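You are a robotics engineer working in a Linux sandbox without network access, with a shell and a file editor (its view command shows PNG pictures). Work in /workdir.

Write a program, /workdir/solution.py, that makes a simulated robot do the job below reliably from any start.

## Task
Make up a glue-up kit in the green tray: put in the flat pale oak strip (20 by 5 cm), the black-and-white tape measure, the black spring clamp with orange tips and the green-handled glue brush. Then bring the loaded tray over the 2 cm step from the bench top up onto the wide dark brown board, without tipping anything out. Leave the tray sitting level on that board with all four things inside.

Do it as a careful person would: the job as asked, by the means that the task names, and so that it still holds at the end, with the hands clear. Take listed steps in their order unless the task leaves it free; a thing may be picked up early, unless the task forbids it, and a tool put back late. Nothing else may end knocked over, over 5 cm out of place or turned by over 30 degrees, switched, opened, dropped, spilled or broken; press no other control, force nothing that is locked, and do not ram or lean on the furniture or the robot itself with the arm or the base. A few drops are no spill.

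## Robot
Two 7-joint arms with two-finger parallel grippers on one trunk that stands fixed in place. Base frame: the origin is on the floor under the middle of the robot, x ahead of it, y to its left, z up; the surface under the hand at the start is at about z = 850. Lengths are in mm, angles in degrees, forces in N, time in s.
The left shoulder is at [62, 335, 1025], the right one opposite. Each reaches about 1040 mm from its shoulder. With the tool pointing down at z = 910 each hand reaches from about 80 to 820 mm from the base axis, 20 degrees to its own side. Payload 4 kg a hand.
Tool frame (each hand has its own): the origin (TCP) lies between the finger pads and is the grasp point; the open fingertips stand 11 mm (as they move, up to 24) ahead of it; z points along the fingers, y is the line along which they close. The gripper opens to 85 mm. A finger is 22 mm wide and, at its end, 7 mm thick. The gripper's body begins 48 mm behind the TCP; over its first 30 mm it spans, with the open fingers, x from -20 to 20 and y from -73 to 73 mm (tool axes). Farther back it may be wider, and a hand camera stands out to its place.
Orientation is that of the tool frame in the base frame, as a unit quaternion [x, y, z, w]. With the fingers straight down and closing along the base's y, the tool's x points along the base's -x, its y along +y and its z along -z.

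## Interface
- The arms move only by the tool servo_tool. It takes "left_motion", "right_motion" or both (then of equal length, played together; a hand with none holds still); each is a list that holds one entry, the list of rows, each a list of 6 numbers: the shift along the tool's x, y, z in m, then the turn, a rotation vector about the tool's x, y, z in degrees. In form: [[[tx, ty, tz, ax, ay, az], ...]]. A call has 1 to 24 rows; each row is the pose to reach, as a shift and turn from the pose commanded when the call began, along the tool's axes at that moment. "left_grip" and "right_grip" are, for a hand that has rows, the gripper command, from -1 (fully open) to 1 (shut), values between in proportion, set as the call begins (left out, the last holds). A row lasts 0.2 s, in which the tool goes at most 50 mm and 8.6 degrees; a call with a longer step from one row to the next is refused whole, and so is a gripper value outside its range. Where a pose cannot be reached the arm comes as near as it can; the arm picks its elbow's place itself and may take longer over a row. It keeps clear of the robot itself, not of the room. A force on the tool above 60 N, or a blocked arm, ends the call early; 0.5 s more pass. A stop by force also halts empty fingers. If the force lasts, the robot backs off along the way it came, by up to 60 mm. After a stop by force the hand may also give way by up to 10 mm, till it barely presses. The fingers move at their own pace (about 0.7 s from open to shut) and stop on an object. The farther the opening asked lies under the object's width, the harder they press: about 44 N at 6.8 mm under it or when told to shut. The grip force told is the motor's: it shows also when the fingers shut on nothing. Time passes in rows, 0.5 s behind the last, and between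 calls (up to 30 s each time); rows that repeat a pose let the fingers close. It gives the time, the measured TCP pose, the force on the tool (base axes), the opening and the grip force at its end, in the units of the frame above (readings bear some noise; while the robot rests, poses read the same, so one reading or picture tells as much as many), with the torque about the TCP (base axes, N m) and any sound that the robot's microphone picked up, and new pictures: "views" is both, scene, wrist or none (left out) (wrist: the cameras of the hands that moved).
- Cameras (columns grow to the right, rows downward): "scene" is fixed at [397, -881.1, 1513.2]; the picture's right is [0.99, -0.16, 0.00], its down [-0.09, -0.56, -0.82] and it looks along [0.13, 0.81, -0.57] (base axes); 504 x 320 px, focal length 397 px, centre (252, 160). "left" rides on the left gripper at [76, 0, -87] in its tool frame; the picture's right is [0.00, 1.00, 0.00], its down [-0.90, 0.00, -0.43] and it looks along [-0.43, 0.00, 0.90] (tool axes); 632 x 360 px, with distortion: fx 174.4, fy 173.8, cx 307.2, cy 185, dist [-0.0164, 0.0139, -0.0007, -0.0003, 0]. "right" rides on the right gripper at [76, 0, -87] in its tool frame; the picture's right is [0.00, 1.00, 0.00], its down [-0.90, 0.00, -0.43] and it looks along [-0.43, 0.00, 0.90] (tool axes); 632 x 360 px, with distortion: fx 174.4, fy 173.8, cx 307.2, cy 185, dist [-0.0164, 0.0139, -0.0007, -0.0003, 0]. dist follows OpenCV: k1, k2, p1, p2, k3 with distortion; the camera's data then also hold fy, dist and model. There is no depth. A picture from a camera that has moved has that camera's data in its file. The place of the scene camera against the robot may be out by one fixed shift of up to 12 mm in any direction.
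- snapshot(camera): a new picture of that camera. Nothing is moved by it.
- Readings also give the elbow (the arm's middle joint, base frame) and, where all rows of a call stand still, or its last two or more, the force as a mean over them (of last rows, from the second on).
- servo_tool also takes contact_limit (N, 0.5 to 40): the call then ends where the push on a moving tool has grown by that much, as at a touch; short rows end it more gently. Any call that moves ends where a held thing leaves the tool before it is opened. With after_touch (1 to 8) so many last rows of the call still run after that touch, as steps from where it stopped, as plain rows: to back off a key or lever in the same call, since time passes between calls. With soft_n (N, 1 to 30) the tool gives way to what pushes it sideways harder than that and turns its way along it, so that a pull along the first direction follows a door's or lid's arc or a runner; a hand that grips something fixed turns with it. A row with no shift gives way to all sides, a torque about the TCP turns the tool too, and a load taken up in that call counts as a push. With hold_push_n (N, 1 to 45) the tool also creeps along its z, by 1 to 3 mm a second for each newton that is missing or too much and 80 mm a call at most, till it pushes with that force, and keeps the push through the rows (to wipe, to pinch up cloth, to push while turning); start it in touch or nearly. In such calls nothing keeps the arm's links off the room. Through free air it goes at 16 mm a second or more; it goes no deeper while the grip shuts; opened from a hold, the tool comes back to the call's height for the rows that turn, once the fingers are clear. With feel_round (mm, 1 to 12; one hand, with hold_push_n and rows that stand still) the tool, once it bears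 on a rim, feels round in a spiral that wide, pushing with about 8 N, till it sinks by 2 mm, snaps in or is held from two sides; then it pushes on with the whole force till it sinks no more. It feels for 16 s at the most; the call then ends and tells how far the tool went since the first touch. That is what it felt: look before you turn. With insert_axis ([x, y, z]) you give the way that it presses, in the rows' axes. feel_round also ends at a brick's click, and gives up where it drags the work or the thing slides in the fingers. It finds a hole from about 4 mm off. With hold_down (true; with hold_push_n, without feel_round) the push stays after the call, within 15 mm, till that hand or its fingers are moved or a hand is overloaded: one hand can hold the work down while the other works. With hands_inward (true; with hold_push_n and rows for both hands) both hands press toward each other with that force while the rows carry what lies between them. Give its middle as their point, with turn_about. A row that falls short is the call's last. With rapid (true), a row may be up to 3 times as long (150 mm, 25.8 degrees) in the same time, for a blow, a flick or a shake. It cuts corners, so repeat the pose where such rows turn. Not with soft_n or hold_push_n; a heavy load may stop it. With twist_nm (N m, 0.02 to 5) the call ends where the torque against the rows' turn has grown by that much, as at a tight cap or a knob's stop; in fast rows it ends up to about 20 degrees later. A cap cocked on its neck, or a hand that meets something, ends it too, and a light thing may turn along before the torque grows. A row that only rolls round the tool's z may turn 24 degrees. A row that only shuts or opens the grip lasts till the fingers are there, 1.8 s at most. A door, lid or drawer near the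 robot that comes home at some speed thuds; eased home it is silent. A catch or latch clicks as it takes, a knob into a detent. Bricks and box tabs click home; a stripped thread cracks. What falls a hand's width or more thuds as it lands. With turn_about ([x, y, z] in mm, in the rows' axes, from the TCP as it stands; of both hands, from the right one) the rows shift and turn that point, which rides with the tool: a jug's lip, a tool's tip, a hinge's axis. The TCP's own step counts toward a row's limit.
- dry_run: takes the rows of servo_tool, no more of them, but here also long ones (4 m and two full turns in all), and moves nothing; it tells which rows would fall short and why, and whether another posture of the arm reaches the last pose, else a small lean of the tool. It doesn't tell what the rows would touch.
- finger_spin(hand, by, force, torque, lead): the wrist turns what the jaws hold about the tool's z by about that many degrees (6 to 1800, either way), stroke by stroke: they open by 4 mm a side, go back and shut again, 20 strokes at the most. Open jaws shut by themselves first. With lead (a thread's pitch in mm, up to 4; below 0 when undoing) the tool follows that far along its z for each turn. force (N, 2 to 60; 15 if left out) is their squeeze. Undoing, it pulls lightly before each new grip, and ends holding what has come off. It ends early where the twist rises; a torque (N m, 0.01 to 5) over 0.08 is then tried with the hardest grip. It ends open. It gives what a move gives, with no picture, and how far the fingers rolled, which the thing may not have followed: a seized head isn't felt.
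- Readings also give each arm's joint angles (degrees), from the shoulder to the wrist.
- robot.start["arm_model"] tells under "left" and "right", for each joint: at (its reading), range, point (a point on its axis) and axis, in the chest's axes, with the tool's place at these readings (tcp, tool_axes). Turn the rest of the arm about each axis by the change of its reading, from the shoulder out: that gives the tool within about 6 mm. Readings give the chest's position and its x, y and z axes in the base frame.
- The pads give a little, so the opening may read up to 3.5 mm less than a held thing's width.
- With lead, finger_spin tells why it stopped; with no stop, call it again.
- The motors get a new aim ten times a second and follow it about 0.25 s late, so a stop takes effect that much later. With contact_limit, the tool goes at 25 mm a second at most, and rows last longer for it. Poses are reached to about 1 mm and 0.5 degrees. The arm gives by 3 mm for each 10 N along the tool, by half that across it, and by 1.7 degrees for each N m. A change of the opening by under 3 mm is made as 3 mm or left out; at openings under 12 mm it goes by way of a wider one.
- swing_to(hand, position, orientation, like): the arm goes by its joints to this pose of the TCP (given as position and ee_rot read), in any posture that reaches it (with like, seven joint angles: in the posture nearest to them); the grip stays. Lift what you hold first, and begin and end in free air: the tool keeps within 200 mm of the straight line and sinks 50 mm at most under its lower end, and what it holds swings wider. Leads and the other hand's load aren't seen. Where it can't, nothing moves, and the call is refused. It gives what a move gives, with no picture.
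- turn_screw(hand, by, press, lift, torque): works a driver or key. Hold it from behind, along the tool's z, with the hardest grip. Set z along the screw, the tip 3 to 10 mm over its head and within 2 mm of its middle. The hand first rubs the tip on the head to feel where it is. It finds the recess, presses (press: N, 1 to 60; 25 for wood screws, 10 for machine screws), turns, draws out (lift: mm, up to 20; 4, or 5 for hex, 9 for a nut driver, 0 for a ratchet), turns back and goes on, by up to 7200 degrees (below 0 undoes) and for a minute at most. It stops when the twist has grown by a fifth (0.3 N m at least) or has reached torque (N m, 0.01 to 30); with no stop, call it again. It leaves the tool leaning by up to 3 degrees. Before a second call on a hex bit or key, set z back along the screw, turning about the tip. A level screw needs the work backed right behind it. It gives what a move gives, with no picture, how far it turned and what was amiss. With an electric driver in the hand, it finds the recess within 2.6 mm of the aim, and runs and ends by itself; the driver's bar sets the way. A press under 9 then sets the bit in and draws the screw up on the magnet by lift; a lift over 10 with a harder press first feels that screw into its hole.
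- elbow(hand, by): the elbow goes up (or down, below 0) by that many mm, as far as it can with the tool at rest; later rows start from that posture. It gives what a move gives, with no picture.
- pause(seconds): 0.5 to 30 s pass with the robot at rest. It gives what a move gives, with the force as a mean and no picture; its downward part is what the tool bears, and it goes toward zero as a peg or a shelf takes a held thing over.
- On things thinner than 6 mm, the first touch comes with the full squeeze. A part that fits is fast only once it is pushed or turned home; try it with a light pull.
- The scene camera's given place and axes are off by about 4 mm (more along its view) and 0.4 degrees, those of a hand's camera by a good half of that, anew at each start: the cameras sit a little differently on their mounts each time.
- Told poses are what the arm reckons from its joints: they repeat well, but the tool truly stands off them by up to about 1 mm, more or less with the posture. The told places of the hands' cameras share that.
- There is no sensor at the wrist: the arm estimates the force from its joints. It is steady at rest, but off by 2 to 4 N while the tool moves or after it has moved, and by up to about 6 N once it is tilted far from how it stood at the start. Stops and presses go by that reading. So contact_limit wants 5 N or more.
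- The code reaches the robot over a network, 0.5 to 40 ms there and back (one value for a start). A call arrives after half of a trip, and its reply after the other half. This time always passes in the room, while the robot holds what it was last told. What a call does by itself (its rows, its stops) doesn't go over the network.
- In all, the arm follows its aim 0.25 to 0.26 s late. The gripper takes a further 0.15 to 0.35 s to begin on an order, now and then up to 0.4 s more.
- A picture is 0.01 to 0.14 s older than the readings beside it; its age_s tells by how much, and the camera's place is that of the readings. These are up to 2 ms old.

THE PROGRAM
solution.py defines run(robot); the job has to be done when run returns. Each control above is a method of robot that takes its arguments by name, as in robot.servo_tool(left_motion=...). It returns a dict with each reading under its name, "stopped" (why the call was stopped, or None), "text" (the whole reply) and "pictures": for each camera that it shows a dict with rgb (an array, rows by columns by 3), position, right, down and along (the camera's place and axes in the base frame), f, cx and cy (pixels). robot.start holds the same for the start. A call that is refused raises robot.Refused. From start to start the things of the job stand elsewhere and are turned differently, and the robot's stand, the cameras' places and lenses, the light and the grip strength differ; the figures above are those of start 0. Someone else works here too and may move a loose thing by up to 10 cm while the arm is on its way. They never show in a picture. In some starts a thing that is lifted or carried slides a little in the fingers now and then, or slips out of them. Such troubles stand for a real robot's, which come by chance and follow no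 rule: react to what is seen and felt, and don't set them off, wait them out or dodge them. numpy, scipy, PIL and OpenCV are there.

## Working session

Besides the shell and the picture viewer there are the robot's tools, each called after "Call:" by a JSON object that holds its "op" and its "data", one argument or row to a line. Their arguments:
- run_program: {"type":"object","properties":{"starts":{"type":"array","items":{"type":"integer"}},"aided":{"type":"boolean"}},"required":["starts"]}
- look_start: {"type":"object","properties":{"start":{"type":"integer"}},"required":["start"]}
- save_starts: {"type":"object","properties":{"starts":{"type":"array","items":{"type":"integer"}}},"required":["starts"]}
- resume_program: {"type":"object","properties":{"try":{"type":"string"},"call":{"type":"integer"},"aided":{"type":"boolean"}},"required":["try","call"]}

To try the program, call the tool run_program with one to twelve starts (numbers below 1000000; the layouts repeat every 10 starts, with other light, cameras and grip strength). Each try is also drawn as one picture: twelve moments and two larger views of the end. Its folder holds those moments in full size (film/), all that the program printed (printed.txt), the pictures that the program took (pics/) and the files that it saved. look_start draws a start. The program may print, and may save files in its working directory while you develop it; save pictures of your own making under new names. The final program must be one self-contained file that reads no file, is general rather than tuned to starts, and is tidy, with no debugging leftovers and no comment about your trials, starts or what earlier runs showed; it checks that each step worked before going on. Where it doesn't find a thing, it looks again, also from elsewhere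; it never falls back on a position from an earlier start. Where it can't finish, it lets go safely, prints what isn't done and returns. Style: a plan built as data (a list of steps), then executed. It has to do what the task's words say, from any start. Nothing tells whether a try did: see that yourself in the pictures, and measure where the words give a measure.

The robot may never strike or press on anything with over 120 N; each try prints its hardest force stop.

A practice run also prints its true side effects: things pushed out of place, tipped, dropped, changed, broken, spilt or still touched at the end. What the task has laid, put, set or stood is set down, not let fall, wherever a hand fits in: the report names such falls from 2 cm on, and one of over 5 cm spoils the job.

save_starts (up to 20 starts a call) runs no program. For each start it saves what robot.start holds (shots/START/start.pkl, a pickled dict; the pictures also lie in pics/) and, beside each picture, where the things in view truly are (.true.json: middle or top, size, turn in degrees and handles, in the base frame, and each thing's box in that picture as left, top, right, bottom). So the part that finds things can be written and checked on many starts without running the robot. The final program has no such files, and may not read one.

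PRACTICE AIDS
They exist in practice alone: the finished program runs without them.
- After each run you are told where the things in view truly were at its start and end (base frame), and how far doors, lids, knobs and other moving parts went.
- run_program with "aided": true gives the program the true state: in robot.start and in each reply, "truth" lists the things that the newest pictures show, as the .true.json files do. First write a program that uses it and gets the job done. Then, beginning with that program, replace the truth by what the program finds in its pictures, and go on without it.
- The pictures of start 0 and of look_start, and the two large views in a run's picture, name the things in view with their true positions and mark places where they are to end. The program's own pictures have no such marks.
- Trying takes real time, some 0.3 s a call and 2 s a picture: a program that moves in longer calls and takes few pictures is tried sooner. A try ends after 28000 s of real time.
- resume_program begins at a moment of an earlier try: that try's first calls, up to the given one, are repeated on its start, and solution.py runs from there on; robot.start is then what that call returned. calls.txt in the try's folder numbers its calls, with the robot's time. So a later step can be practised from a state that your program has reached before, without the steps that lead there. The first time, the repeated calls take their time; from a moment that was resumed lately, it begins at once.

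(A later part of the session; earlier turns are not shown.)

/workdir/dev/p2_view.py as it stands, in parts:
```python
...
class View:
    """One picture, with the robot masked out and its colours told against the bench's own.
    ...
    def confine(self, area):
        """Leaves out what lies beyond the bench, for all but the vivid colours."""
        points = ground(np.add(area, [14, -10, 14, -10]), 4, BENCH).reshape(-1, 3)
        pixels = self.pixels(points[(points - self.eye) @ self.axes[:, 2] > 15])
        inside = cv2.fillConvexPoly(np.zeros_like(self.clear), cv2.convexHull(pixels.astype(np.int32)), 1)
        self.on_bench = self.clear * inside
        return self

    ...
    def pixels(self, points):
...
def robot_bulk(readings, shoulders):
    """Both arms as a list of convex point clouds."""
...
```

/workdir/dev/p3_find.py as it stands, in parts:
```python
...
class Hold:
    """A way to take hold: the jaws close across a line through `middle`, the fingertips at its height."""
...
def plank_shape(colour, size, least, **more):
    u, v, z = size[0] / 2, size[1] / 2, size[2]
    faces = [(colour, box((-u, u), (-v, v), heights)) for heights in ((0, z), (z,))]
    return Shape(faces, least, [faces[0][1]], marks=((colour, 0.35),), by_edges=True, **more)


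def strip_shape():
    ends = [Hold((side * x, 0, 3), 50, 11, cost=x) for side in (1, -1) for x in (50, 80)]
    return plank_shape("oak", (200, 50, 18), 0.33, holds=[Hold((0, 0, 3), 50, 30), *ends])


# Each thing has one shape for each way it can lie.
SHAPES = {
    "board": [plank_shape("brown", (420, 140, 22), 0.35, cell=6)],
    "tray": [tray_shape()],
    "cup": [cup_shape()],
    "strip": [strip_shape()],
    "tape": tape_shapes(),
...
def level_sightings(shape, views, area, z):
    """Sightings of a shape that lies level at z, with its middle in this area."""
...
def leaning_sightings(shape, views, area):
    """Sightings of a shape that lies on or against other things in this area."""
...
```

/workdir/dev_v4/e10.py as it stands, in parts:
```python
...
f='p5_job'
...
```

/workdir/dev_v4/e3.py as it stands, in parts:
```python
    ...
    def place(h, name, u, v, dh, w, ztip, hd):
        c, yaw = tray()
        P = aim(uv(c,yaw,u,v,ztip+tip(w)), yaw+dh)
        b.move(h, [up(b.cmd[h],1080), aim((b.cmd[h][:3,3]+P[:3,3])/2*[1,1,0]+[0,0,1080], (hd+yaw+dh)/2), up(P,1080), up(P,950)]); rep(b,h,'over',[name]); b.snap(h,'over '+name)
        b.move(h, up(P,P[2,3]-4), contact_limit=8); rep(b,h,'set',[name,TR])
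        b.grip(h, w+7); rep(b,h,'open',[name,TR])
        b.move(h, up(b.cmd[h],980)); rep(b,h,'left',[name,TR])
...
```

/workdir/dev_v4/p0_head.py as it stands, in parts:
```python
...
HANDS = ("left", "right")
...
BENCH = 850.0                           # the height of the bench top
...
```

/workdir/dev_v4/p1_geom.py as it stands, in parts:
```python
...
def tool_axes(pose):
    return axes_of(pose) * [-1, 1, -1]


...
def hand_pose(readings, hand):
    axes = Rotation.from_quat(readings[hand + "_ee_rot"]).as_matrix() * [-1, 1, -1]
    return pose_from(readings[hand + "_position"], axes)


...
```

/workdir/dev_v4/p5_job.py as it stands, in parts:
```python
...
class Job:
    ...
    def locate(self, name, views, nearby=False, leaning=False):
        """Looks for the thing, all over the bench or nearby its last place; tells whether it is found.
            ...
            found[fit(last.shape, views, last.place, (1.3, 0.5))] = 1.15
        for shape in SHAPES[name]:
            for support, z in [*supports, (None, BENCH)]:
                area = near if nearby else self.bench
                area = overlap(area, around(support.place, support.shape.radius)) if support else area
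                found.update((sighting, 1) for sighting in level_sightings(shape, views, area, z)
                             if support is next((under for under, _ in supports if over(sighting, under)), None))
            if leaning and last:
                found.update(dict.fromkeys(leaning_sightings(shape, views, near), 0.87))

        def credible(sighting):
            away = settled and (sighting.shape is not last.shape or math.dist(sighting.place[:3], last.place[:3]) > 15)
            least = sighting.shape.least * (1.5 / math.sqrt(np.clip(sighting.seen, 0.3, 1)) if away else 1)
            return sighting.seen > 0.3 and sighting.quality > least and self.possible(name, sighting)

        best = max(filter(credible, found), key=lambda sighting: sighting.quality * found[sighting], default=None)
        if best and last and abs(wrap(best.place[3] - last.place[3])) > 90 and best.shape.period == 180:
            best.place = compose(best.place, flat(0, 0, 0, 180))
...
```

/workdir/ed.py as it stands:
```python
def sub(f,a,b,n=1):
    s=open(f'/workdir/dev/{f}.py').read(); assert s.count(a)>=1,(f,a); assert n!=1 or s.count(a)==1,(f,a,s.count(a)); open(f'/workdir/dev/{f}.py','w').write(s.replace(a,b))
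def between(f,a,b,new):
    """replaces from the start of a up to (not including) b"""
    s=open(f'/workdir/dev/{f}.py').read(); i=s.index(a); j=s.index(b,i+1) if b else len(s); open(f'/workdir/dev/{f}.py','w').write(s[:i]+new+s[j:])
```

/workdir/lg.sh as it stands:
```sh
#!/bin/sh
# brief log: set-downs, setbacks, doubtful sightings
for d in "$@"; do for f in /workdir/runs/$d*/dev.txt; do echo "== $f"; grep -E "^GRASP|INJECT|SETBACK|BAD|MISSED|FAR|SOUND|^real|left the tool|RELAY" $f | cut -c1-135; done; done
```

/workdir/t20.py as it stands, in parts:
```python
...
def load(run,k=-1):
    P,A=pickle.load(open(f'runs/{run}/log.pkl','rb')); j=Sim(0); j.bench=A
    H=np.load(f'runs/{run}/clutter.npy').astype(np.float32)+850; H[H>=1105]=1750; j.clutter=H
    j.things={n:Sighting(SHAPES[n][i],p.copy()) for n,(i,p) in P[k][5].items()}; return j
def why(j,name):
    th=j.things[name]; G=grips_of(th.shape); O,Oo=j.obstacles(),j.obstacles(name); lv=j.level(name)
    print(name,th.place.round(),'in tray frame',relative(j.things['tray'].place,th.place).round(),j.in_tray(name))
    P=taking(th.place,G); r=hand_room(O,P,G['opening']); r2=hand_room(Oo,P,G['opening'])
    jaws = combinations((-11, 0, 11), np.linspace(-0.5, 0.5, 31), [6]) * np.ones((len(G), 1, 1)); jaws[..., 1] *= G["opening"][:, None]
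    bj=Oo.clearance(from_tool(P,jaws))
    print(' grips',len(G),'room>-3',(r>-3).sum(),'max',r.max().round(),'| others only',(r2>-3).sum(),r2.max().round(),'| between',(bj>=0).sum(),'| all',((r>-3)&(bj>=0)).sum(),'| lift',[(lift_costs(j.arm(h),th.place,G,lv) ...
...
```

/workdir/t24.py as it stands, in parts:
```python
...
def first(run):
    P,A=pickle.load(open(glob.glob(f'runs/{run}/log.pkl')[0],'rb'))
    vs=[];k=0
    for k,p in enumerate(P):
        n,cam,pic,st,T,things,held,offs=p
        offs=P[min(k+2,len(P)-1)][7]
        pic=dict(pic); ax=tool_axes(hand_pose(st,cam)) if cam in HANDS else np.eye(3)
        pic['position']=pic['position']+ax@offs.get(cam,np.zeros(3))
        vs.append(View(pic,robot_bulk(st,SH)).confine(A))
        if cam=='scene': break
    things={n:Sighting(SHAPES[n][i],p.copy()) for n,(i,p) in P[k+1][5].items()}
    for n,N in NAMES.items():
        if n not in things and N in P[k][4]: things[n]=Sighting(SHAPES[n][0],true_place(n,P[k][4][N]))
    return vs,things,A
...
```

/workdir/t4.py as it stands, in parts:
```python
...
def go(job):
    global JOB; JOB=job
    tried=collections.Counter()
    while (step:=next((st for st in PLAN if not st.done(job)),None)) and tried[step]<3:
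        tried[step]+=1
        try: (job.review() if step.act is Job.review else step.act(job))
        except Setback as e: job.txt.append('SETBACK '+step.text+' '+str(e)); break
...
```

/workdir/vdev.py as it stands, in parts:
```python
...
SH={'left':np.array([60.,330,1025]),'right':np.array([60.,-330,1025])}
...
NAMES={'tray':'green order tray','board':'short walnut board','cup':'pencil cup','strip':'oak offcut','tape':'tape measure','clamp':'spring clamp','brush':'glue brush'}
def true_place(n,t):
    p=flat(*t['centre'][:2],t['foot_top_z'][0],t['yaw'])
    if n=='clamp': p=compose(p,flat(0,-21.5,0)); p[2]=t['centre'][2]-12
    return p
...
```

Call:
{"op": "run_program", "data": {
  "starts": [280,281,282,283,284,285,286,287,288,289],
  "aided": true
}}

```text
start 280: the program ran to its end; ended at 435 s after 217 calls; force stops 0; side effects: none; picture: runs/043_start280/film.png
truly, at the start (base frame, mm): oak offcut middle [599.0, 201.0, 859.0], turned 5.0 degrees; green order tray middle [390.0, -154.0, 875.0], turned -1.0 degrees; glue brush middle [444.0, 323.0, 856.0], turned -166.0 degrees; spring clamp middle [299.0, 115.0, 862.0], turned -103.0 degrees; tape measure middle [735.0, -44.0, 883.0], turned 168.0 degrees; short walnut board middle [850.0, -275.0, 861.0], turned -160.0 degrees; pencil middle [430.0, 62.0, 928.0], turned 120.0 degrees; pencil middle [458.0, 62.0, 928.0], turned 60.0 degrees; pencil middle [416.0, 39.0, 928.0], turned 180.0 degrees; pencil middle [472.0, 39.0, 928.0], turned 0.0 degrees; pencil middle [430.0, 16.0, 928.0], turned -120.0 degrees; pencil middle [458.0, 16.0, 928.0], turned -60.0 degrees; pencil cup middle [444.0, 39.0, 893.0], turned 0.0 degrees; g clamp middle [620.0, 100.0, 863.0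], turned 25.0 degrees
truly, at the end (base frame, mm): oak offcut middle [877.0, -331.0, 885.0], turned -152.0 degrees; green order tray middle [856.0, -285.0, 897.0], turned -152.0 degrees; glue brush middle [870.0, -327.0, 900.0], turned 28.0 degrees; spring clamp middle [874.0, -273.0, 888.0], turned -155.0 degrees; tape measure middle [765.0, -314.0, 909.0], turned -64.0 degrees; short walnut board middle [850.0, -275.0, 861.0], turned -160.0 degrees
Setback while trying to put the oak strip in the tray: injected drop
Setback while trying to put the glue brush in the tray: injected drop
Setback while trying to put the glue brush in the tray: neither hand can bring the brush to its place
Done: the tray stands on the board with all four things in it.

start 281: the program ran to its end; ended at 367 s after 117 calls; force stops 0; side effects: none; picture: runs/043_start281/film.png
truly, at the start (base frame, mm): oak offcut middle [630.0, 277.0, 859.0], turned 5.0 degrees; green order tray middle [577.0, -211.0, 875.0], turned 95.0 degrees; glue brush middle [428.0, 377.0, 856.0], turned -62.0 degrees; spring clamp middle [309.0, 39.0, 862.0], turned -171.0 degrees; tape measure middle [711.0, -17.0, 883.0], turned 33.0 degrees; short walnut board middle [862.0, -70.0, 861.0], turned -85.0 degrees; pencil middle [460.0, 138.0, 928.0], turned 120.0 degrees; pencil middle [446.0, 115.0, 928.0], turned 180.0 degrees; pencil middle [488.0, 138.0, 928.0], turned 60.0 degrees; pencil middle [460.0, 92.0, 928.0], turned -120.0 degrees; pencil middle [502.0, 115.0, 928.0], turned 0.0 degrees; pencil middle [488.0, 92.0, 928.0], turned -60.0 degrees; pencil cup middle [474.0, 115.0, 893.0], turned 0.0 degrees; g clamp middle [650.0, 176.0, 863.0], turned 25.0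 degrees
truly, at the end (base frame, mm): oak offcut middle [631.0, -43.0, 876.0], turned -50.0 degrees; green order tray middle [575.0, -213.0, 875.0], turned 96.0 degrees; glue brush middle [428.0, 377.0, 856.0], turned -62.0 degrees; spring clamp middle [309.0, 39.0, 862.0], turned -171.0 degrees; tape measure middle [711.0, -17.0, 883.0], turned 33.0 degrees; short walnut board middle [862.0, -70.0, 861.0], turned -85.0 degrees
Setback while trying to put the oak strip in the tray: injected drop
Setback while trying to put the oak strip in the tray: neither hand can bring the strip to its place
Setback while trying to put the oak strip in the tray: neither hand can bring the strip to its place
Setback while trying to put the oak strip in the tray: neither hand can bring the strip to its place
Setback while trying to put the oak strip in the tray: neither hand can bring the strip to its place
Setback while trying to put the oak strip in the tray: neither hand can bring the strip to its place
Setback while trying to put the oak strip in the tray: neither hand can bring the strip to its place
Not done: put the oak strip in the tray
Not done: put the tape measure in the tray
Not done: put the spring clamp in the tray
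Not done: put the glue brush in the tray
Not done: bring the tray up onto the board
Not done: take the hands clear and look at the result

start 282: the program ran to its end; ended at 532 s after 251 calls; force stops 0; side effects: none; picture: runs/043_start282/film.png
truly, at the start (base frame, mm): oak offcut middle [630.0, 96.0, 859.0], turned 5.0 degrees; green order tray middle [616.0, -343.0, 875.0], turned 149.0 degrees; glue brush middle [406.0, 217.0, 856.0], turned 132.0 degrees; spring clamp middle [360.0, -12.0, 862.0], turned -100.0 degrees; tape measure middle [682.0, -138.0, 883.0], turned -158.0 degrees; short walnut board middle [950.0, -155.0, 861.0], turned 89.0 degrees; pencil middle [460.0, -89.0, 928.0], turned -120.0 degrees; pencil middle [488.0, -89.0, 928.0], turned -60.0 degrees; pencil middle [446.0, -66.0, 928.0], turned 180.0 degrees; pencil middle [460.0, -43.0, 928.0], turned 120.0 degrees; pencil middle [502.0, -66.0, 928.0], turned 0.0 degrees; pencil middle [488.0, -43.0, 928.0], turned 60.0 degrees; pencil cup middle [474.0, -66.0, 893.0], turned 0.0 degrees; g clamp middle [650.0, -5.0, 863.0], turned 25.0 degrees
truly, at the end (base frame, mm): oak offcut middle [902.0, -132.0, 885.0], turned -114.0 degrees; green order tray middle [948.0, -155.0, 897.0], turned -114.0 degrees; glue brush middle [905.0, -136.0, 900.0], turned 66.0 degrees; spring clamp middle [1002.0, -146.0, 889.0], turned -123.0 degrees; tape measure middle [940.0, -234.0, 909.0], turned 156.0 degrees; short walnut board middle [950.0, -155.0, 861.0], turned 89.0 degrees
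Setback while trying to put the oak strip in the tray: injected drop
Setback while trying to put the spring clamp in the tray: stopped in row 5 (right hand): the held thing left the tool; the commanded pose is now the measured one
Setback while trying to put the glue brush in the tray: injected drop
Done: the tray stands on the board with all four things in it.

start 283: the program ran to its end; ended at 421 s after 201 calls; force stops 0; side effects: none; picture: runs/043_start283/film.png
truly, at the start (base frame, mm): oak offcut middle [541.0, 443.0, 859.0], turned 102.0 degrees; green order tray middle [527.0, -178.0, 875.0], turned -73.0 degrees; glue brush middle [417.0, 400.0, 856.0], turned 66.0 degrees; spring clamp middle [337.0, 86.0, 862.0], turned 138.0 degrees; tape measure middle [758.0, 30.0, 883.0], turned 88.0 degrees; short walnut board middle [921.0, -41.0, 861.0], turned -101.0 degrees; pencil middle [460.0, 130.0, 928.0], turned 120.0 degrees; pencil middle [446.0, 107.0, 928.0], turned 180.0 degrees; pencil middle [488.0, 130.0, 928.0], turned 60.0 degrees; pencil middle [460.0, 84.0, 928.0], turned -120.0 degrees; pencil middle [502.0, 107.0, 928.0], turned 0.0 degrees; pencil middle [488.0, 84.0, 928.0], turned -60.0 degrees; pencil cup middle [474.0, 107.0, 893.0], turned 0.0 degrees; g clamp middle [650.0, 168.0, 863.0], turned 25.0 degrees
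truly, at the end (base frame, mm): oak offcut middle [966.0, -48.0, 885.0], turned -108.0 degrees; green order tray middle [915.0, -38.0, 897.0], turned 72.0 degrees; glue brush middle [956.0, -48.0, 900.0], turned -108.0 degrees; spring clamp middle [906.0, -55.0, 888.0], turned -113.0 degrees; tape measure middle [928.0, 54.0, 909.0], turned 162.0 degrees; short walnut board middle [921.0, -41.0, 861.0], turned -101.0 degrees
Setback while trying to put the oak strip in the tray: injected drop
Setback while trying to put the glue brush in the tray: injected drop
Done: the tray stands on the board with all four things in it.

start 284: the program ran to its end; ended at 410 s after 204 calls; force stops 0; side effects: none; picture: runs/043_start284/film.png
truly, at the start (base frame, mm): oak offcut middle [572.0, 360.0, 859.0], turned -105.0 degrees; green order tray middle [361.0, -323.0, 875.0], turned 103.0 degrees; glue brush middle [345.0, 199.0, 856.0], turned -179.0 degrees; spring clamp middle [318.0, -47.0, 862.0], turned 164.0 degrees; tape measure middle [532.0, -117.0, 883.0], turned 88.0 degrees; short walnut board middle [843.0, -365.0, 861.0], turned -179.0 degrees; pencil middle [463.0, 12.0, 928.0], turned 120.0 degrees; pencil middle [491.0, 12.0, 928.0], turned 60.0 degrees; pencil middle [449.0, -11.0, 928.0], turned 180.0 degrees; pencil middle [505.0, -11.0, 928.0], turned 0.0 degrees; pencil middle [463.0, -34.0, 928.0], turned -120.0 degrees; pencil middle [491.0, -34.0, 928.0], turned -60.0 degrees; pencil cup middle [477.0, -11.0, 893.0], turned 0.0 degrees; g clamp middle [653.0, 50.0, 863.0], turned 25.0 degrees
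truly, at the end (base frame, mm): oak offcut middle [843.0, -418.0, 885.0], turned 1.0 degrees; green order tray middle [847.0, -367.0, 897.0], turned -179.0 degrees; glue brush middle [848.0, -412.0, 900.0], turned 1.0 degrees; spring clamp middle [812.0, -365.0, 888.0], turned -180.0 degrees; tape measure middle [922.0, -342.0, 909.0], turned -90.0 degrees; short walnut board middle [843.0, -365.0, 861.0], turned -179.0 degrees
Setback while trying to put the oak strip in the tray: injected drop
Setback while trying to put the glue brush in the tray: injected drop
Done: the tray stands on the board with all four things in it.

start 285: the program ran to its end; ended at 404 s after 204 calls; force stops 0; side effects: none; picture: runs/043_start285/film.png
truly, at the start (base frame, mm): oak offcut middle [575.0, 372.0, 859.0], turned 90.0 degrees; green order tray middle [381.0, -197.0, 875.0], turned 106.0 degrees; glue brush middle [374.0, 329.0, 856.0], turned -152.0 degrees; spring clamp middle [312.0, 153.0, 862.0], turned 55.0 degrees; tape measure middle [588.0, -70.0, 883.0], turned -127.0 degrees; short walnut board middle [843.0, -208.0, 861.0], turned -105.0 degrees; pencil middle [510.0, 113.0, 928.0], turned 120.0 degrees; pencil middle [496.0, 90.0, 928.0], turned 180.0 degrees; pencil middle [538.0, 113.0, 928.0], turned 60.0 degrees; pencil middle [510.0, 67.0, 928.0], turned -120.0 degrees; pencil middle [552.0, 90.0, 928.0], turned 0.0 degrees; pencil middle [538.0, 67.0, 928.0], turned -60.0 degrees; pencil cup middle [524.0, 90.0, 893.0], turned 0.0 degrees; g clamp middle [700.0, 150.0, 863.0], turned 25.0 degrees
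truly, at the end (base frame, mm): oak offcut middle [902.0, -213.0, 885.0], turned -106.0 degrees; green order tray middle [852.0, -200.0, 897.0], turned -106.0 degrees; glue brush middle [895.0, -208.0, 900.0], turned 74.0 degrees; spring clamp middle [800.0, -212.0, 888.0], turned 72.0 degrees; tape measure middle [850.0, -122.0, 909.0], turned -15.0 degrees; short walnut board middle [843.0, -208.0, 861.0], turned -105.0 degrees
Setback while trying to put the oak strip in the tray: injected drop
Setback while trying to put the glue brush in the tray: injected drop
Done: the tray stands on the board with all four things in it.

start 286: the program ran to its end; ended at 584 s after 280 calls; force stops 0; side effects: none; picture: runs/043_start286/film.png
truly, at the start (base frame, mm): oak offcut middle [680.0, 272.0, 859.0], turned 5.0 degrees; green order tray middle [435.0, -234.0, 875.0], turned -117.0 degrees; glue brush middle [382.0, 269.0, 856.0], turned 43.0 degrees; spring clamp middle [265.0, 106.0, 864.0], turned -63.0 degrees; tape measure middle [582.0, -3.0, 883.0], turned 4.0 degrees; short walnut board middle [908.0, -163.0, 861.0], turned 11.0 degrees; pencil middle [496.0, 111.0, 928.0], turned 180.0 degrees; pencil middle [510.0, 134.0, 928.0], turned 120.0 degrees; pencil middle [510.0, 88.0, 928.0], turned -120.0 degrees; pencil middle [538.0, 134.0, 928.0], turned 60.0 degrees; pencil middle [538.0, 88.0, 928.0], turned -60.0 degrees; pencil middle [552.0, 111.0, 928.0], turned 0.0 degrees; pencil cup middle [524.0, 111.0, 893.0], turned 0.0 degrees; g clamp middle [700.0, 172.0, 863.0], turned 25.0 degrees
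truly, at the end (base frame, mm): oak offcut middle [902.0, -107.0, 885.0], turned -170.0 degrees; green order tray middle [913.0, -158.0, 897.0], turned -169.0 degrees; glue brush middle [900.0, -118.0, 900.0], turned 10.0 degrees; spring clamp middle [959.0, -199.0, 888.0], turned -169.0 degrees; tape measure middle [842.0, -192.0, 909.0], turned -80.0 degrees; short walnut board middle [908.0, -163.0, 861.0], turned 11.0 degrees
Setback while trying to put the oak strip in the tray: stopped in row 7 (left hand): the held thing left the tool; the commanded pose is now the measured one
Setback while trying to put the oak strip in the tray: injected drop
Setback while trying to put the glue brush in the tray: injected drop
Setback while trying to put the glue brush in the tray: stopped in row 7 (left hand): the held thing left the tool; the commanded pose is now the measured one
Setback while trying to put the glue brush in the tray: stopped in row 9 (left hand): the held thing left the tool; the commanded pose is now the measured one
Done: the tray stands on the board with all four things in it.

start 287: the program ran to its end; ended at 457 s after 226 calls; force stops 0; side effects: none; picture: runs/043_start287/film.png
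truly, at the start (base frame, mm): oak offcut middle [630.0, 316.0, 859.0], turned 102.0 degrees; green order tray middle [450.0, -274.0, 875.0], turned 97.0 degrees; glue brush middle [417.0, 321.0, 856.0], turned 148.0 degrees; spring clamp middle [379.0, 107.0, 862.0], turned 33.0 degrees; tape measure middle [654.0, -110.0, 883.0], turned -7.0 degrees; short walnut board middle [888.0, -234.0, 861.0], turned 112.0 degrees; pencil middle [510.0, 73.0, 928.0], turned 120.0 degrees; pencil middle [496.0, 50.0, 928.0], turned 180.0 degrees; pencil middle [538.0, 73.0, 928.0], turned 60.0 degrees; pencil middle [510.0, 27.0, 928.0], turned -120.0 degrees; pencil middle [552.0, 50.0, 928.0], turned 0.0 degrees; pencil middle [538.0, 27.0, 928.0], turned -60.0 degrees; pencil cup middle [524.0, 50.0, 893.0], turned 0.0 degrees; g clamp middle [700.0, 111.0, 863.0], turned 25.0 degrees
truly, at the end (base frame, mm): oak offcut middle [932.0, -203.0, 885.0], turned -60.0 degrees; green order tray middle [888.0, -229.0, 897.0], turned -60.0 degrees; glue brush middle [926.0, -203.0, 902.0], turned -60.0 degrees; spring clamp middle [871.0, -201.0, 888.0], turned -56.0 degrees; tape measure middle [908.0, -306.0, 909.0], turned -149.0 degrees; short walnut board middle [888.0, -234.0, 861.0], turned 112.0 degrees
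Setback while trying to put the oak strip in the tray: injected drop
Setback while trying to put the glue brush in the tray: the brush is not between the fingers as planned
Setback while trying to put the glue brush in the tray: injected drop
Done: the tray stands on the board with all four things in it.

start 288: the program ran to its end; ended at 429 s after 204 calls; force stops 0; side effects: none; picture: runs/043_start288/film.png
truly, at the start (base frame, mm): oak offcut middle [630.0, 192.0, 859.0], turned 5.0 degrees; green order tray middle [372.0, -146.0, 875.0], turned 92.0 degrees; glue brush middle [494.0, 267.0, 856.0], turned 5.0 degrees; spring clamp middle [347.0, 159.0, 862.0], turned 129.0 degrees; tape measure middle [605.0, -66.0, 883.0], turned 56.0 degrees; short walnut board middle [870.0, -109.0, 861.0], turned 88.0 degrees; pencil middle [460.0, 53.0, 928.0], turned 120.0 degrees; pencil middle [488.0, 53.0, 928.0], turned 60.0 degrees; pencil middle [460.0, 7.0, 928.0], turned -120.0 degrees; pencil middle [446.0, 30.0, 928.0], turned 180.0 degrees; pencil middle [488.0, 7.0, 928.0], turned -60.0 degrees; pencil middle [502.0, 30.0, 928.0], turned 0.0 degrees; pencil cup middle [474.0, 30.0, 893.0], turned 0.0 degrees; g clamp middle [650.0, 91.0, 863.0], turned 25.0 degrees
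truly, at the end (base frame, mm): oak offcut middle [920.0, -123.0, 885.0], turned -108.0 degrees; green order tray middle [870.0, -109.0, 897.0], turned -108.0 degrees; glue brush middle [915.0, -115.0, 900.0], turned 72.0 degrees; spring clamp middle [833.0, -78.0, 888.0], turned 74.0 degrees; tape measure middle [826.0, -176.0, 909.0], turned -18.0 degrees; short walnut board middle [870.0, -109.0, 861.0], turned 88.0 degrees
Setback while trying to put the oak strip in the tray: injected drop
Setback while trying to put the glue brush in the tray: injected drop
Done: the tray stands on the board with all four things in it.

start 289: the program ran to its end; ended at 581 s after 286 calls; force stops 0; side effects: none; picture: runs/043_start289/film.png
truly, at the start (base frame, mm): oak offcut middle [630.0, 190.0, 859.0], turned 5.0 degrees; green order tray middle [398.0, -217.0, 875.0], turned 27.0 degrees; glue brush middle [330.0, 322.0, 856.0], turned 179.0 degrees; spring clamp middle [265.0, 159.0, 862.0], turned 52.0 degrees; tape measure middle [624.0, -62.0, 883.0], turned 30.0 degrees; short walnut board middle [812.0, -288.0, 861.0], turned -150.0 degrees; pencil middle [460.0, 52.0, 928.0], turned 120.0 degrees; pencil middle [488.0, 52.0, 928.0], turned 60.0 degrees; pencil middle [446.0, 29.0, 928.0], turned 180.0 degrees; pencil middle [502.0, 29.0, 928.0], turned 0.0 degrees; pencil middle [460.0, 6.0, 928.0], turned -120.0 degrees; pencil middle [488.0, 6.0, 928.0], turned -60.0 degrees; pencil cup middle [474.0, 29.0, 893.0], turned 0.0 degrees; g clamp middle [650.0, 90.0, 863.0], turned 25.0 degrees
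truly, at the end (base frame, mm): oak offcut middle [845.0, -332.0, 885.0], turned -150.0 degrees; green order tray middle [818.0, -288.0, 897.0], turned -150.0 degrees; glue brush middle [840.0, -327.0, 902.0], turned 29.0 degrees; spring clamp middle [769.0, -261.0, 888.0], turned 28.0 degrees; tape measure middle [872.0, -230.0, 909.0], turned -61.0 degrees; short walnut board middle [812.0, -288.0, 861.0], turned -150.0 degrees
Setback while trying to put the oak strip in the tray: injected drop
Setback while trying to put the tape measure in the tray: stopped in row 8 (right hand): the held thing left the tool; the commanded pose is now the measured one
Setback while trying to put the glue brush in the tray: stopped in row 8 (left hand): the held thing left the tool; the commanded pose is now the measured one
Setback while trying to put the glue brush in the tray: the brush is not between the fingers as planned
Setback while trying to put the glue brush in the tray: injected drop
Done: the tray stands on the board with all four things in it.
```

```bash
cd /workdir; grep -vE "snap|^  #" runs/043_start281/dev.txt | cut -c1-140 | sed -n '9,40p'; echo; grep -vE "snap|^  #" runs/043_start280/dev.txt | cut -c1-140 | grep -A22 "INJECT brush" | grep -E "brush|SETB|RECO"; python3 - <<'E'
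from t20 import *
j=load('043_start281'); why(j,'strip')
P,A=pickle.load(open('runs/043_start281/log.pkl','rb'))
print(P[-1][4][NAMES['strip']])
im=[p[2]['rgb'][...,::-1] for p in P[-5:]]
pk=[]
for p in P[-5:]:
    v=View(p[2],[]); c=v.pixels(np.array([631,-43,876.]))
    pk.append(cv2.resize(cv2.getRectSubPix(np.ascontiguousarray(p[2]['rgb'][...,::-1]),(150,150),tuple(map(float,c))),None,fx=2,fy=2,interpolation=cv2.INTER_CUBIC))
cv2.imwrite('v/m.png',np.hstack(pk))
E
```

```text
APPROACH strip
    locate strip ok 0 at 629,278,850,5.1 q0.58 s2.0 moved 1 err -0.5,1.4,0.0,0.1
GRASP strip left grip -11,0.0,26,180,-15 open 62 goal 565,-215,854,-85 
    locate strip ok 0 at 629,278,850,5.2 q0.59 s1.3 moved 1 err -0.5,0.7,0.0,0.2
CARRY strip left grip -11,0.0,26,180,-15 open 62 goal 565,-215,854,-85 
INJECT strip 0.63 657,-19,946,-49,-0.2,-0.0
SETBACK in carry injected drop
RECOVER
    locate tray ok 0 at 575,-212,850,95 q0.58 s2.7 moved 3 err 0.7,-0.3,0.0,-0.8
    locate board ok 0 at 862,-68,850,96 q0.66 s2.8 moved 0 err -1.7,-0.2,0.0,0.5
    locate tray ok 0 at 575,-212,850,95 q0.62 s3.7 moved 0 err 0.7,-0.3,0.0,-0.6
    locate strip MISSED 0 at 656,-20,850,-49 q0.00 s0.0 moved 0 err -1.7,34,0.0,1.3 TILT115
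    locate tape ok 0 at 712,-14,850,218 q0.54 s4.2 moved 1 err 2.1,2.0,0.0,5.1
    locate clamp ok 0 at 306,62,850,190 q0.35 s2.6 moved 1 err -0.6,-1.2,1.0,0.7
    locate brush ok 0 at 427,381,850,298 q0.63 s2.9 moved 0 err -4.1,0.7,0.0,-0.3
    locate strip MISSED 0 at 656,-20,850,-49 q0.00 s0.0 moved 0 err -1.7,34,0.0,1.3 TILT115
    locate tray ok 0 at 576,-212,850,96 q0.62 s4.8 moved 0 err 0.6,-0.8,0.0,-0.4
    locate board ok 0 at 862,-68,850,96 q0.68 s5.9 moved 0 err -1.7,-0.2,0.0,0.5
    locate tray ok 0 at 576,-212,850,96 q0.64 s5.8 moved 0 err 0.6,-0.8,0.0,-0.4
    locate strip ok 0 at 625,-48,871,-50,0.0,-69 q0.52 s7.3 moved 42 err -0.4,-8.0,21,0.2 TILT115 BAD
    locate tape ok 0 at 712,-16,850,215 q0.54 s7.6 moved 1 err 1.4,0.9,0.0,1.6
    locate clamp ok 0 at 306,61,850,190 q0.37 s3.2 moved 0 err -0.5,-0.7,1.0,1.0
    locate brush ok 0 at 425,380,850,298 q0.62 s4.9 moved 1 err -4.3,-0.7,0.0,-0.0
APPROACH strip
SETBACK in approach neither hand can bring the strip to its place
RECOVER
    locate tray ok 0 at 575,-212,850,95 q0.58 s2.7 moved 0 err 0.7,-0.3,0.0,-0.9
    locate board ok 0 at 861,-68,850,96 q0.65 s2.8 moved 0 err -1.8,-0.6,0.0,0.5
    locate tray ok 0 at 575,-212,850,95 q0.62 s3.7 moved 0 err 0.7,-0.3,0.0,-0.7
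    locate strip ok 0 at 624,-47,871,-50,0.0,-69 q0.53 s4.5 moved 1 err -1.1,-8.1,21,0.2 TILT115 BAD
    locate tape ok 0 at 712,-14,850,217 q0.55 s4.2 moved 1 err 2.1,2.0,0.0,4.4
    locate clamp ok 0 at 306,62,850,190 q0.34 s2.6 moved 1 err -0.7,-2.0,1.0,1.0

INJECT brush 0.78 342,-125,952,61,-0.1,-0.2
SETBACK in carry injected drop
RECOVER
    locate brush ok 0 at 361,-146,888,47,8.2,-18 q0.45 s3.0 moved 29 err -1.9,-2.7,16,0.1 TILT10
APPROACH brush
    locate brush ok 0 at 361,-146,888,48,8.2,-18 q0.58 s2.0 moved 0 err -1.5,-2.4,16,0.7 TILT10
GRASP brush left grip -5.0,0.0,27,0.0,0.0 open 38 goal 399,-108,872,179 
    locate brush ok 0 at 361,-145,888,48,8.2,-18 q0.57 s1.2 moved 1 err -0.6,-2.6,16,0.5 TILT10
CARRY brush left grip -5.0,0.0,27,0.0,0.0 open 38 goal 399,-108,872,179 
SET_DOWN brush left grip -5.0,0.0,27,0.0,0.0 open 38 goal 399,-106,872,179 
LOOK_AGAIN left brush
    locate brush ok 0 at 398,-106,872,179 q0.62 s2.0 moved 2 err -0.5,1.1,-0.5,-0.1
strip [624. -47. 871. -50.   0. -69.] in tray frame [ 160.  -64.   21. -145.    0.  -69.] False
 grips 672 room>-3 0 max -198.0 | others only 0 -198.0 | between 0 | all 0 | lift [np.int64(170), np.int64(0)] picks [np.int64(0), np.int64(0)]
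{'name': 'oak offcut', 'centre': [631.0, -43.0, 876.0], 'size': [200.0, 50.0, 18.0], 'yaw': -50.0, 'tilt': 115, 'foot_top_z': [850.0, 903.0]}
```

View /workdir/v/m.png

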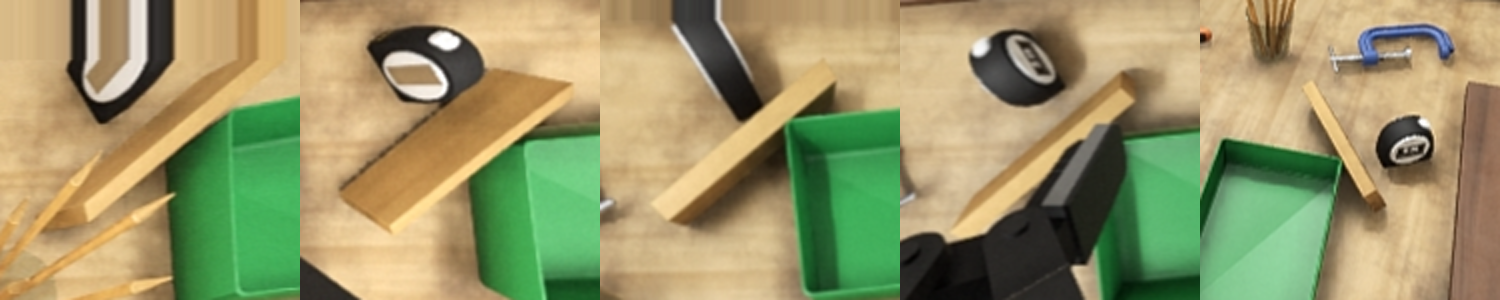

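```bash
cd /workdir; grep -vE "snap|^  #" runs/043_start280/dev.txt | cut -c1-140 | sed -n '/INJECT brush/,$p' | grep -E "brush|SETB|RECO|tray" | head -40; ./lg.sh 043 | grep -E "==|BAD|MISSED|SOUND|FAR" | cut -c1-110 | head -70
```

```text
INJECT brush 0.78 342,-125,952,61,-0.1,-0.2
SETBACK in carry injected drop
RECOVER
    locate tray ok 0 at 390,-152,850,-1.1 q0.59 s2.1 moved 2 err 0.7,-1.6,0.0,-0.1
    locate tray ok 0 at 390,-152,850,-1.1 q0.63 s3.1 moved 0 err 0.7,-1.6,0.0,-0.1
    locate brush ok 0 at 361,-146,888,47,8.2,-18 q0.45 s3.0 moved 29 err -1.9,-2.7,16,0.1 TILT10
APPROACH brush
    locate brush ok 0 at 361,-146,888,48,8.2,-18 q0.58 s2.0 moved 0 err -1.5,-2.4,16,0.7 TILT10
GRASP brush left grip -5.0,0.0,27,0.0,0.0 open 38 goal 399,-108,872,179 
    locate brush ok 0 at 361,-145,888,48,8.2,-18 q0.57 s1.2 moved 1 err -0.6,-2.6,16,0.5 TILT10
CARRY brush left grip -5.0,0.0,27,0.0,0.0 open 38 goal 399,-108,872,179 
    locate tray ok 0 at 390,-150,850,-1.1 q0.75 s1.3 moved 2 err 1.5,-0.3,0.0,-0.1
SET_DOWN brush left grip -5.0,0.0,27,0.0,0.0 open 38 goal 399,-106,872,179 
LOOK_AGAIN left brush
    locate tray ok 0 at 390,-151,850,-1.1 q0.76 s1.6 moved 1 err 0.0,-0.8,0.0,-0.1
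    locate brush ok 0 at 398,-106,872,179 q0.62 s2.0 moved 2 err -0.5,1.1,-0.5,-0.1
APPROACH tray
    locate tray ok 0 at 390,-151,850,-1.6 q0.64 s1.4 moved 0 err 0.0,-1.3,0.0,-0.6
GRASP tray right grip 4.2,-78,40,180,15 open 15 goal 851,-278,872,-153 
    locate tray ok 0 at 389,-150,850,-1.7 q0.51 s0.8 moved 2 err -1.3,-0.5,0.0,-0.7
CARRY tray right grip 4.2,-78,40,180,15 open 15 goal 851,-278,872,-153 
SET_DOWN tray right grip 4.2,-78,40,180,15 open 15 goal 856,-284,872,-152 
LOOK_AGAIN right tray
    locate tray ok 0 at 853,-281,872,-153 q0.51 s1.5 moved 4 err 1.0,-4.7,0.0,-0.5
    locate brush ok 0 at 904,-347,850,28 q0.40 s1.5 moved 43 err 20,-34,-44,0.4 BAD
APPROACH brush
SETBACK in approach neither hand can bring the brush to its place
RECOVER
    locate tray ok 0 at 856,-285,872,-153 q0.64 s1.5 moved 4 err 0.4,-0.3,0.0,-0.5
    locate tray ok 0 at 856,-286,872,-153 q0.66 s2.2 moved 1 err 0.8,0.4,0.0,-0.5
    locate brush ok 0 at 869,-328,894,28 q0.66 s2.0 moved 40 err -1.9,-0.7,-0.5,-0.0
    locate tray ok 0 at 856,-285,872,-152 q0.70 s0.7 moved 0 err 0.5,-0.1,0.0,-0.1
== /workdir/runs/043_start280/dev.txt
    locate board ok 0 at 855,-282,850,19 q0.56 s0.8 moved 5 err -2.1,8.0,0.0,-0.5 BAD
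    locate board ok 0 at 856,-284,850,20 q0.57 s0.5 moved 2 err -2.1,10,0.0,-0.4 BAD
    locate board ok 0 at 856,-284,850,20 q0.53 s0.5 moved 1 err -2.4,11,0.0,-0.4 BAD
    locate brush ok 0 at 904,-347,850,28 q0.40 s1.5 moved 43 err 20,-34,-44,0.4 BAD
== /workdir/runs/043_start281/dev.txt
    locate strip MISSED 0 at 656,-20,850,-49 q0.00 s0.0 moved 0 err -1.7,34,0.0,1.3 TILT115
    locate strip MISSED 0 at 656,-20,850,-49 q0.00 s0.0 moved 0 err -1.7,34,0.0,1.3 TILT115
    locate strip ok 0 at 625,-48,871,-50,0.0,-69 q0.52 s7.3 moved 42 err -0.4,-8.0,21,0.2 TILT115 BAD
    locate strip ok 0 at 624,-47,871,-50,0.0,-69 q0.53 s4.5 moved 1 err -1.1,-8.1,21,0.2 TILT115 BAD
    locate strip ok 0 at 624,-47,871,-50,0.0,-69 q0.53 s4.5 moved 0 err -1.1,-8.1,21,0.2 TILT115 BAD
    locate strip ok 0 at 624,-47,871,-50,0.0,-69 q0.52 s4.5 moved 0 err -1.1,-8.1,21,0.2 TILT115 BAD
    locate strip ok 0 at 624,-47,871,-50,0.0,-69 q0.52 s4.5 moved 0 err -1.4,-8.5,21,0.2 TILT115 BAD
    locate strip ok 0 at 624,-47,871,-50,0.0,-69 q0.53 s4.5 moved 0 err -1.8,-8.1,21,0.2 TILT115 BAD
    locate strip ok 0 at 624,-47,871,-50,0.0,-69 q0.52 s4.5 moved 0 err -1.8,-8.1,21,0.2 TILT115 BAD
== /workdir/runs/043_start282/dev.txt
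    locate tape MISSED 0 at 680,-140,850,22 q0.54 s1.7 moved 0 err 2.3,0.3,0.0,1.4
== /workdir/runs/043_start283/dev.txt
    locate tape ok 0 at 929,55,876,171 q0.41 s2.0 moved 4 err -0.4,-1.0,-0.5,8.7 BAD
== /workdir/runs/043_start284/dev.txt
    locate tape MISSED 0 at 536,-118,850,88 q0.45 s2.0 moved 0 err -0.4,-3.6,0.0,-0.0
== /workdir/runs/043_start285/dev.txt
    locate tape MISSED 0 at 586,-69,850,51 q0.43 s2.0 moved 0 err 0.3,-2.2,0.0,-1.9
    locate board ok 0 at 851,-200,850,74 q0.69 s0.4 moved 5 err -9.8,5.9,0.0,-0.8 BAD
    locate board ok 0 at 848,-199,850,75 q0.62 s0.4 moved 3 err -10,2.5,0.0,-0.1 BAD
    locate tray ok 0 at 861,-196,872,-106 q0.78 s1.0 moved 10 err -6.5,7.8,0.0,0.3 BAD
== /workdir/runs/043_start286/dev.txt
    locate tape ok 0 at 582,-3.0,850,15 q0.31 s4.1 err -0.2,0.0,0.0,11 BAD
    locate tape ok 0 at 582,-2.5,850,13 q0.33 s4.3 moved 1 err 0.3,0.5,0.0,9.0 BAD
    locate tape ok 0 at 583,-2.5,850,15 q0.32 s4.3 moved 0 err 0.8,0.4,0.0,11 BAD
    locate tape ok 0 at 413,-306,854,316 q0.29 s2.0 moved 7 err -6.0,1.4,-0.5,-17 BAD
    locate tape ok 0 at 418,-309,854,-48 q0.49 s2.0 moved 3 err -0.6,1.0,-0.5,-21 BAD
    locate tape ok 0 at 416,-313,854,-42 q0.48 s2.7 moved 4 err -0.0,-3.7,-0.5,-15 BAD
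    locate tape ok 0 at 416,-315,854,-39 q0.50 s2.6 moved 1 err 0.6,-4.9,-0.5,-12 BAD
    locate tape ok 0 at 416,-314,854,-39 q0.49 s2.6 moved 0 err 0.4,-4.4,-0.5,-12 BAD
    locate tape ok 0 at 421,-314,854,-39 q0.35 s2.0 moved 4 err 4.5,-1.7,-0.5,-12 BAD
    locate board ok 0 at 913,-157,850,11 q0.56 s0.8 moved 5 err 5.7,4.6,0.0,-0.4 BAD
    locate tape ok 0 at 842,-199,876,-88 q0.47 s1.0 moved 3 err 6.9,-1.7,-0.5,-7.9 BAD
== /workdir/runs/043_start287/dev.txt
    locate tape ok 0 at 449,-190,854,3.5 q0.34 s2.0 moved 9 err -3.7,6.3,-0.5,-4.5 BAD
    locate tape ok 0 at 464,-200,854,58 q0.29 s3.8 moved 13 err 9.0,-5.6,-0.5,50 BAD
== /workdir/runs/043_start288/dev.txt
    locate tape ok 0 at 830,-174,876,-35 q0.50 s1.0 moved 9 err 3.0,3.1,-0.5,-17 BAD
== /workdir/runs/043_start289/dev.txt
    locate brush MISSED 0 at 328,341,850,208 q0.62 s2.0 moved 0 err -21,50,0.0,11 TILT90
    locate tape ok 0 at 879,-224,876,-58 q0.41 s1.3 moved 5 err -2.0,8.7,-0.5,3.1 BAD
```

```bash
cd /workdir; python3 - <<'E'
from ed import *
between('p3_find','def strip_shape():','# Each thing has one shape','''def strip_shapes():
    """The oak strip lying flat, and standing on its long edge."""
    def holds(z, width):
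        ends = [Hold((side * x, 0, z), width, 11, cost=x) for side in (1, -1) for x in (50, 80)]
        return [Hold((0, 0, z), width, 30), *ends]

    return [plank_shape("oak", (200, 50, 18), 0.33, holds=holds(3, 50)),
            plank_shape("oak", (200, 18, 50), 0.38, holds=holds(28, 18))]


''')
sub('p3_find','[strip_shape()]','strip_shapes()')
sub('p5_job','''                found.update(dict.fromkeys(leaning_sightings(shape, views, near), 0.87))
''','''                steepest = 50 if len(SHAPES[name]) > 1 else 180     # beyond this its other shape suits better
                found.update((sighting, 0.87) for sighting in leaning_sightings(shape, views, near)
                             if abs(sighting.place[5]) < steepest)
''')
E
cat > t30.py <<'E'
from t24 import *
def test(run):
    P,A=pickle.load(open(f'{run}/log.pkl','rb'))
    if P[0][0]!=2 and P[0][0]!=3 or not any(p[4] for p in P[:6]): return
    vs,things,A=first(os.path.basename(run)); T=[p[4] for p in P[:5] if NAMES['strip'] in p[4]][0][NAMES['strip']]; t=true_place('strip',T)
    out=[]
    for sh in SHAPES['strip']:
        F=level_sightings(sh,vs,A,BENCH)
        out+=[max([f.quality for f in F if np.hypot(*(f.place-t)[:2])<60],default=0), max([f.quality for f in F if np.hypot(*(f.place-t)[:2])>=60],default=0)]
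    print(os.path.basename(run)[-3:],*[f'{x:.2f}' for x in out],'!' if out[0]<.4 or max(out[1:])>.33 else '',flush=True)
for run in sys.argv[1:]:
    try: test(run)
    except Exception as e: pass
E
(timeout 500 python3 t30.py runs/04[013]_* | paste - - - -) & python3 - <<'E'
from t20 import *
import t24
P,A=pickle.load(open('runs/043_start281/log.pkl','rb'))
ks=[k for k,p in enumerate(P) if p[1]=='scene']; k=[k for k in ks if k>12][0]; print(ks[:8],k)
j=load('043_start281',k); j.fallen.add('strip')
vs=[]
for p in P[k-4:k+1]:
    pic=dict(p[2]); ax=tool_axes(hand_pose(p[3],p[1])) if p[1] in HANDS else np.eye(3); pic['position']=pic['position']+ax@p[7][p[1]]; vs.append(View(pic,robot_bulk(p[3],SH)).confine(A))
t0=time.time(); print(j.things['strip'].place.round(), j.locate('strip',vs,leaning=True),time.time()-t0); s=j.things['strip']; print(SHAPES['strip'].index(s.shape),s.place.round(),s.quality)
why(j,'strip'); go(j); print('\n'.join(j.txt))
E
wait
```

```text
[4, 6, 8, 13, 18, 23, 28, 33] 13
[656. -20. 850. -49.   0.   0.] True 12.466731309890747
1 [638. -35. 851. -50.  -0.  22.] 0.5585542726266359
strip [638. -35. 851. -50.  -0.  22.] in tray frame [ 170.  -75.    1. -145.   -0.   22.] False
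 grips 672 room>-3 0 max -6.0 | others only 349 64.0 | between 529 | all 0 | lift [np.int64(158), np.int64(488)] picks [np.int64(0), np.int64(0)]
SETBACK put the oak strip in the tray neither hand can bring the strip to its place
247 0.49 0.00 0.00 0.43 !	250 0.53 0.00 0.00 0.15 	251 0.49 0.00 0.00 0.36 !	252 0.54 0.00 0.00 0.23 
253 0.48 0.00 0.00 0.47 !	254 0.49 0.00 0.00 0.24 	255 0.51 0.00 0.00 0.13 	256 0.50 0.00 0.00 0.45 !
257 0.50 0.00 0.00 0.41 !	258 0.54 0.00 0.00 0.31 	259 0.51 0.00 0.00 0.37 !	267 0.47 0.00 0.00 0.40 !
254 0.49 0.00 0.00 0.25 	260 0.53 0.00 0.00 0.21 	261 0.52 0.00 0.00 0.39 !	262 0.55 0.00 0.00 0.23 
263 0.45 0.21 0.00 0.43 !	264 0.48 0.19 0.00 0.45 !	265 0.45 0.00 0.00 0.44 !	266 0.53 0.00 0.00 0.41 !
268 0.51 0.00 0.00 0.35 !	269 0.53 0.00 0.00 0.32 	274 0.46 0.00 0.00 0.35 !	277 0.44 0.16 0.00 0.46 !
280 0.53 0.00 0.00 0.17 	281 0.54 0.00 0.00 0.47 !	282 0.52 0.22 0.00 0.24 	283 0.49 0.00 0.00 0.47 !
284 0.53 0.00 0.00 0.26 	285 0.47 0.00 0.00 0.43 !	286 0.49 0.18 0.00 0.42 !	287 0.44 0.00 0.00 0.37 !
288 0.54 0.00 0.00 0.35 !	289 0.53 0.00 0.00 0.39 !		
```

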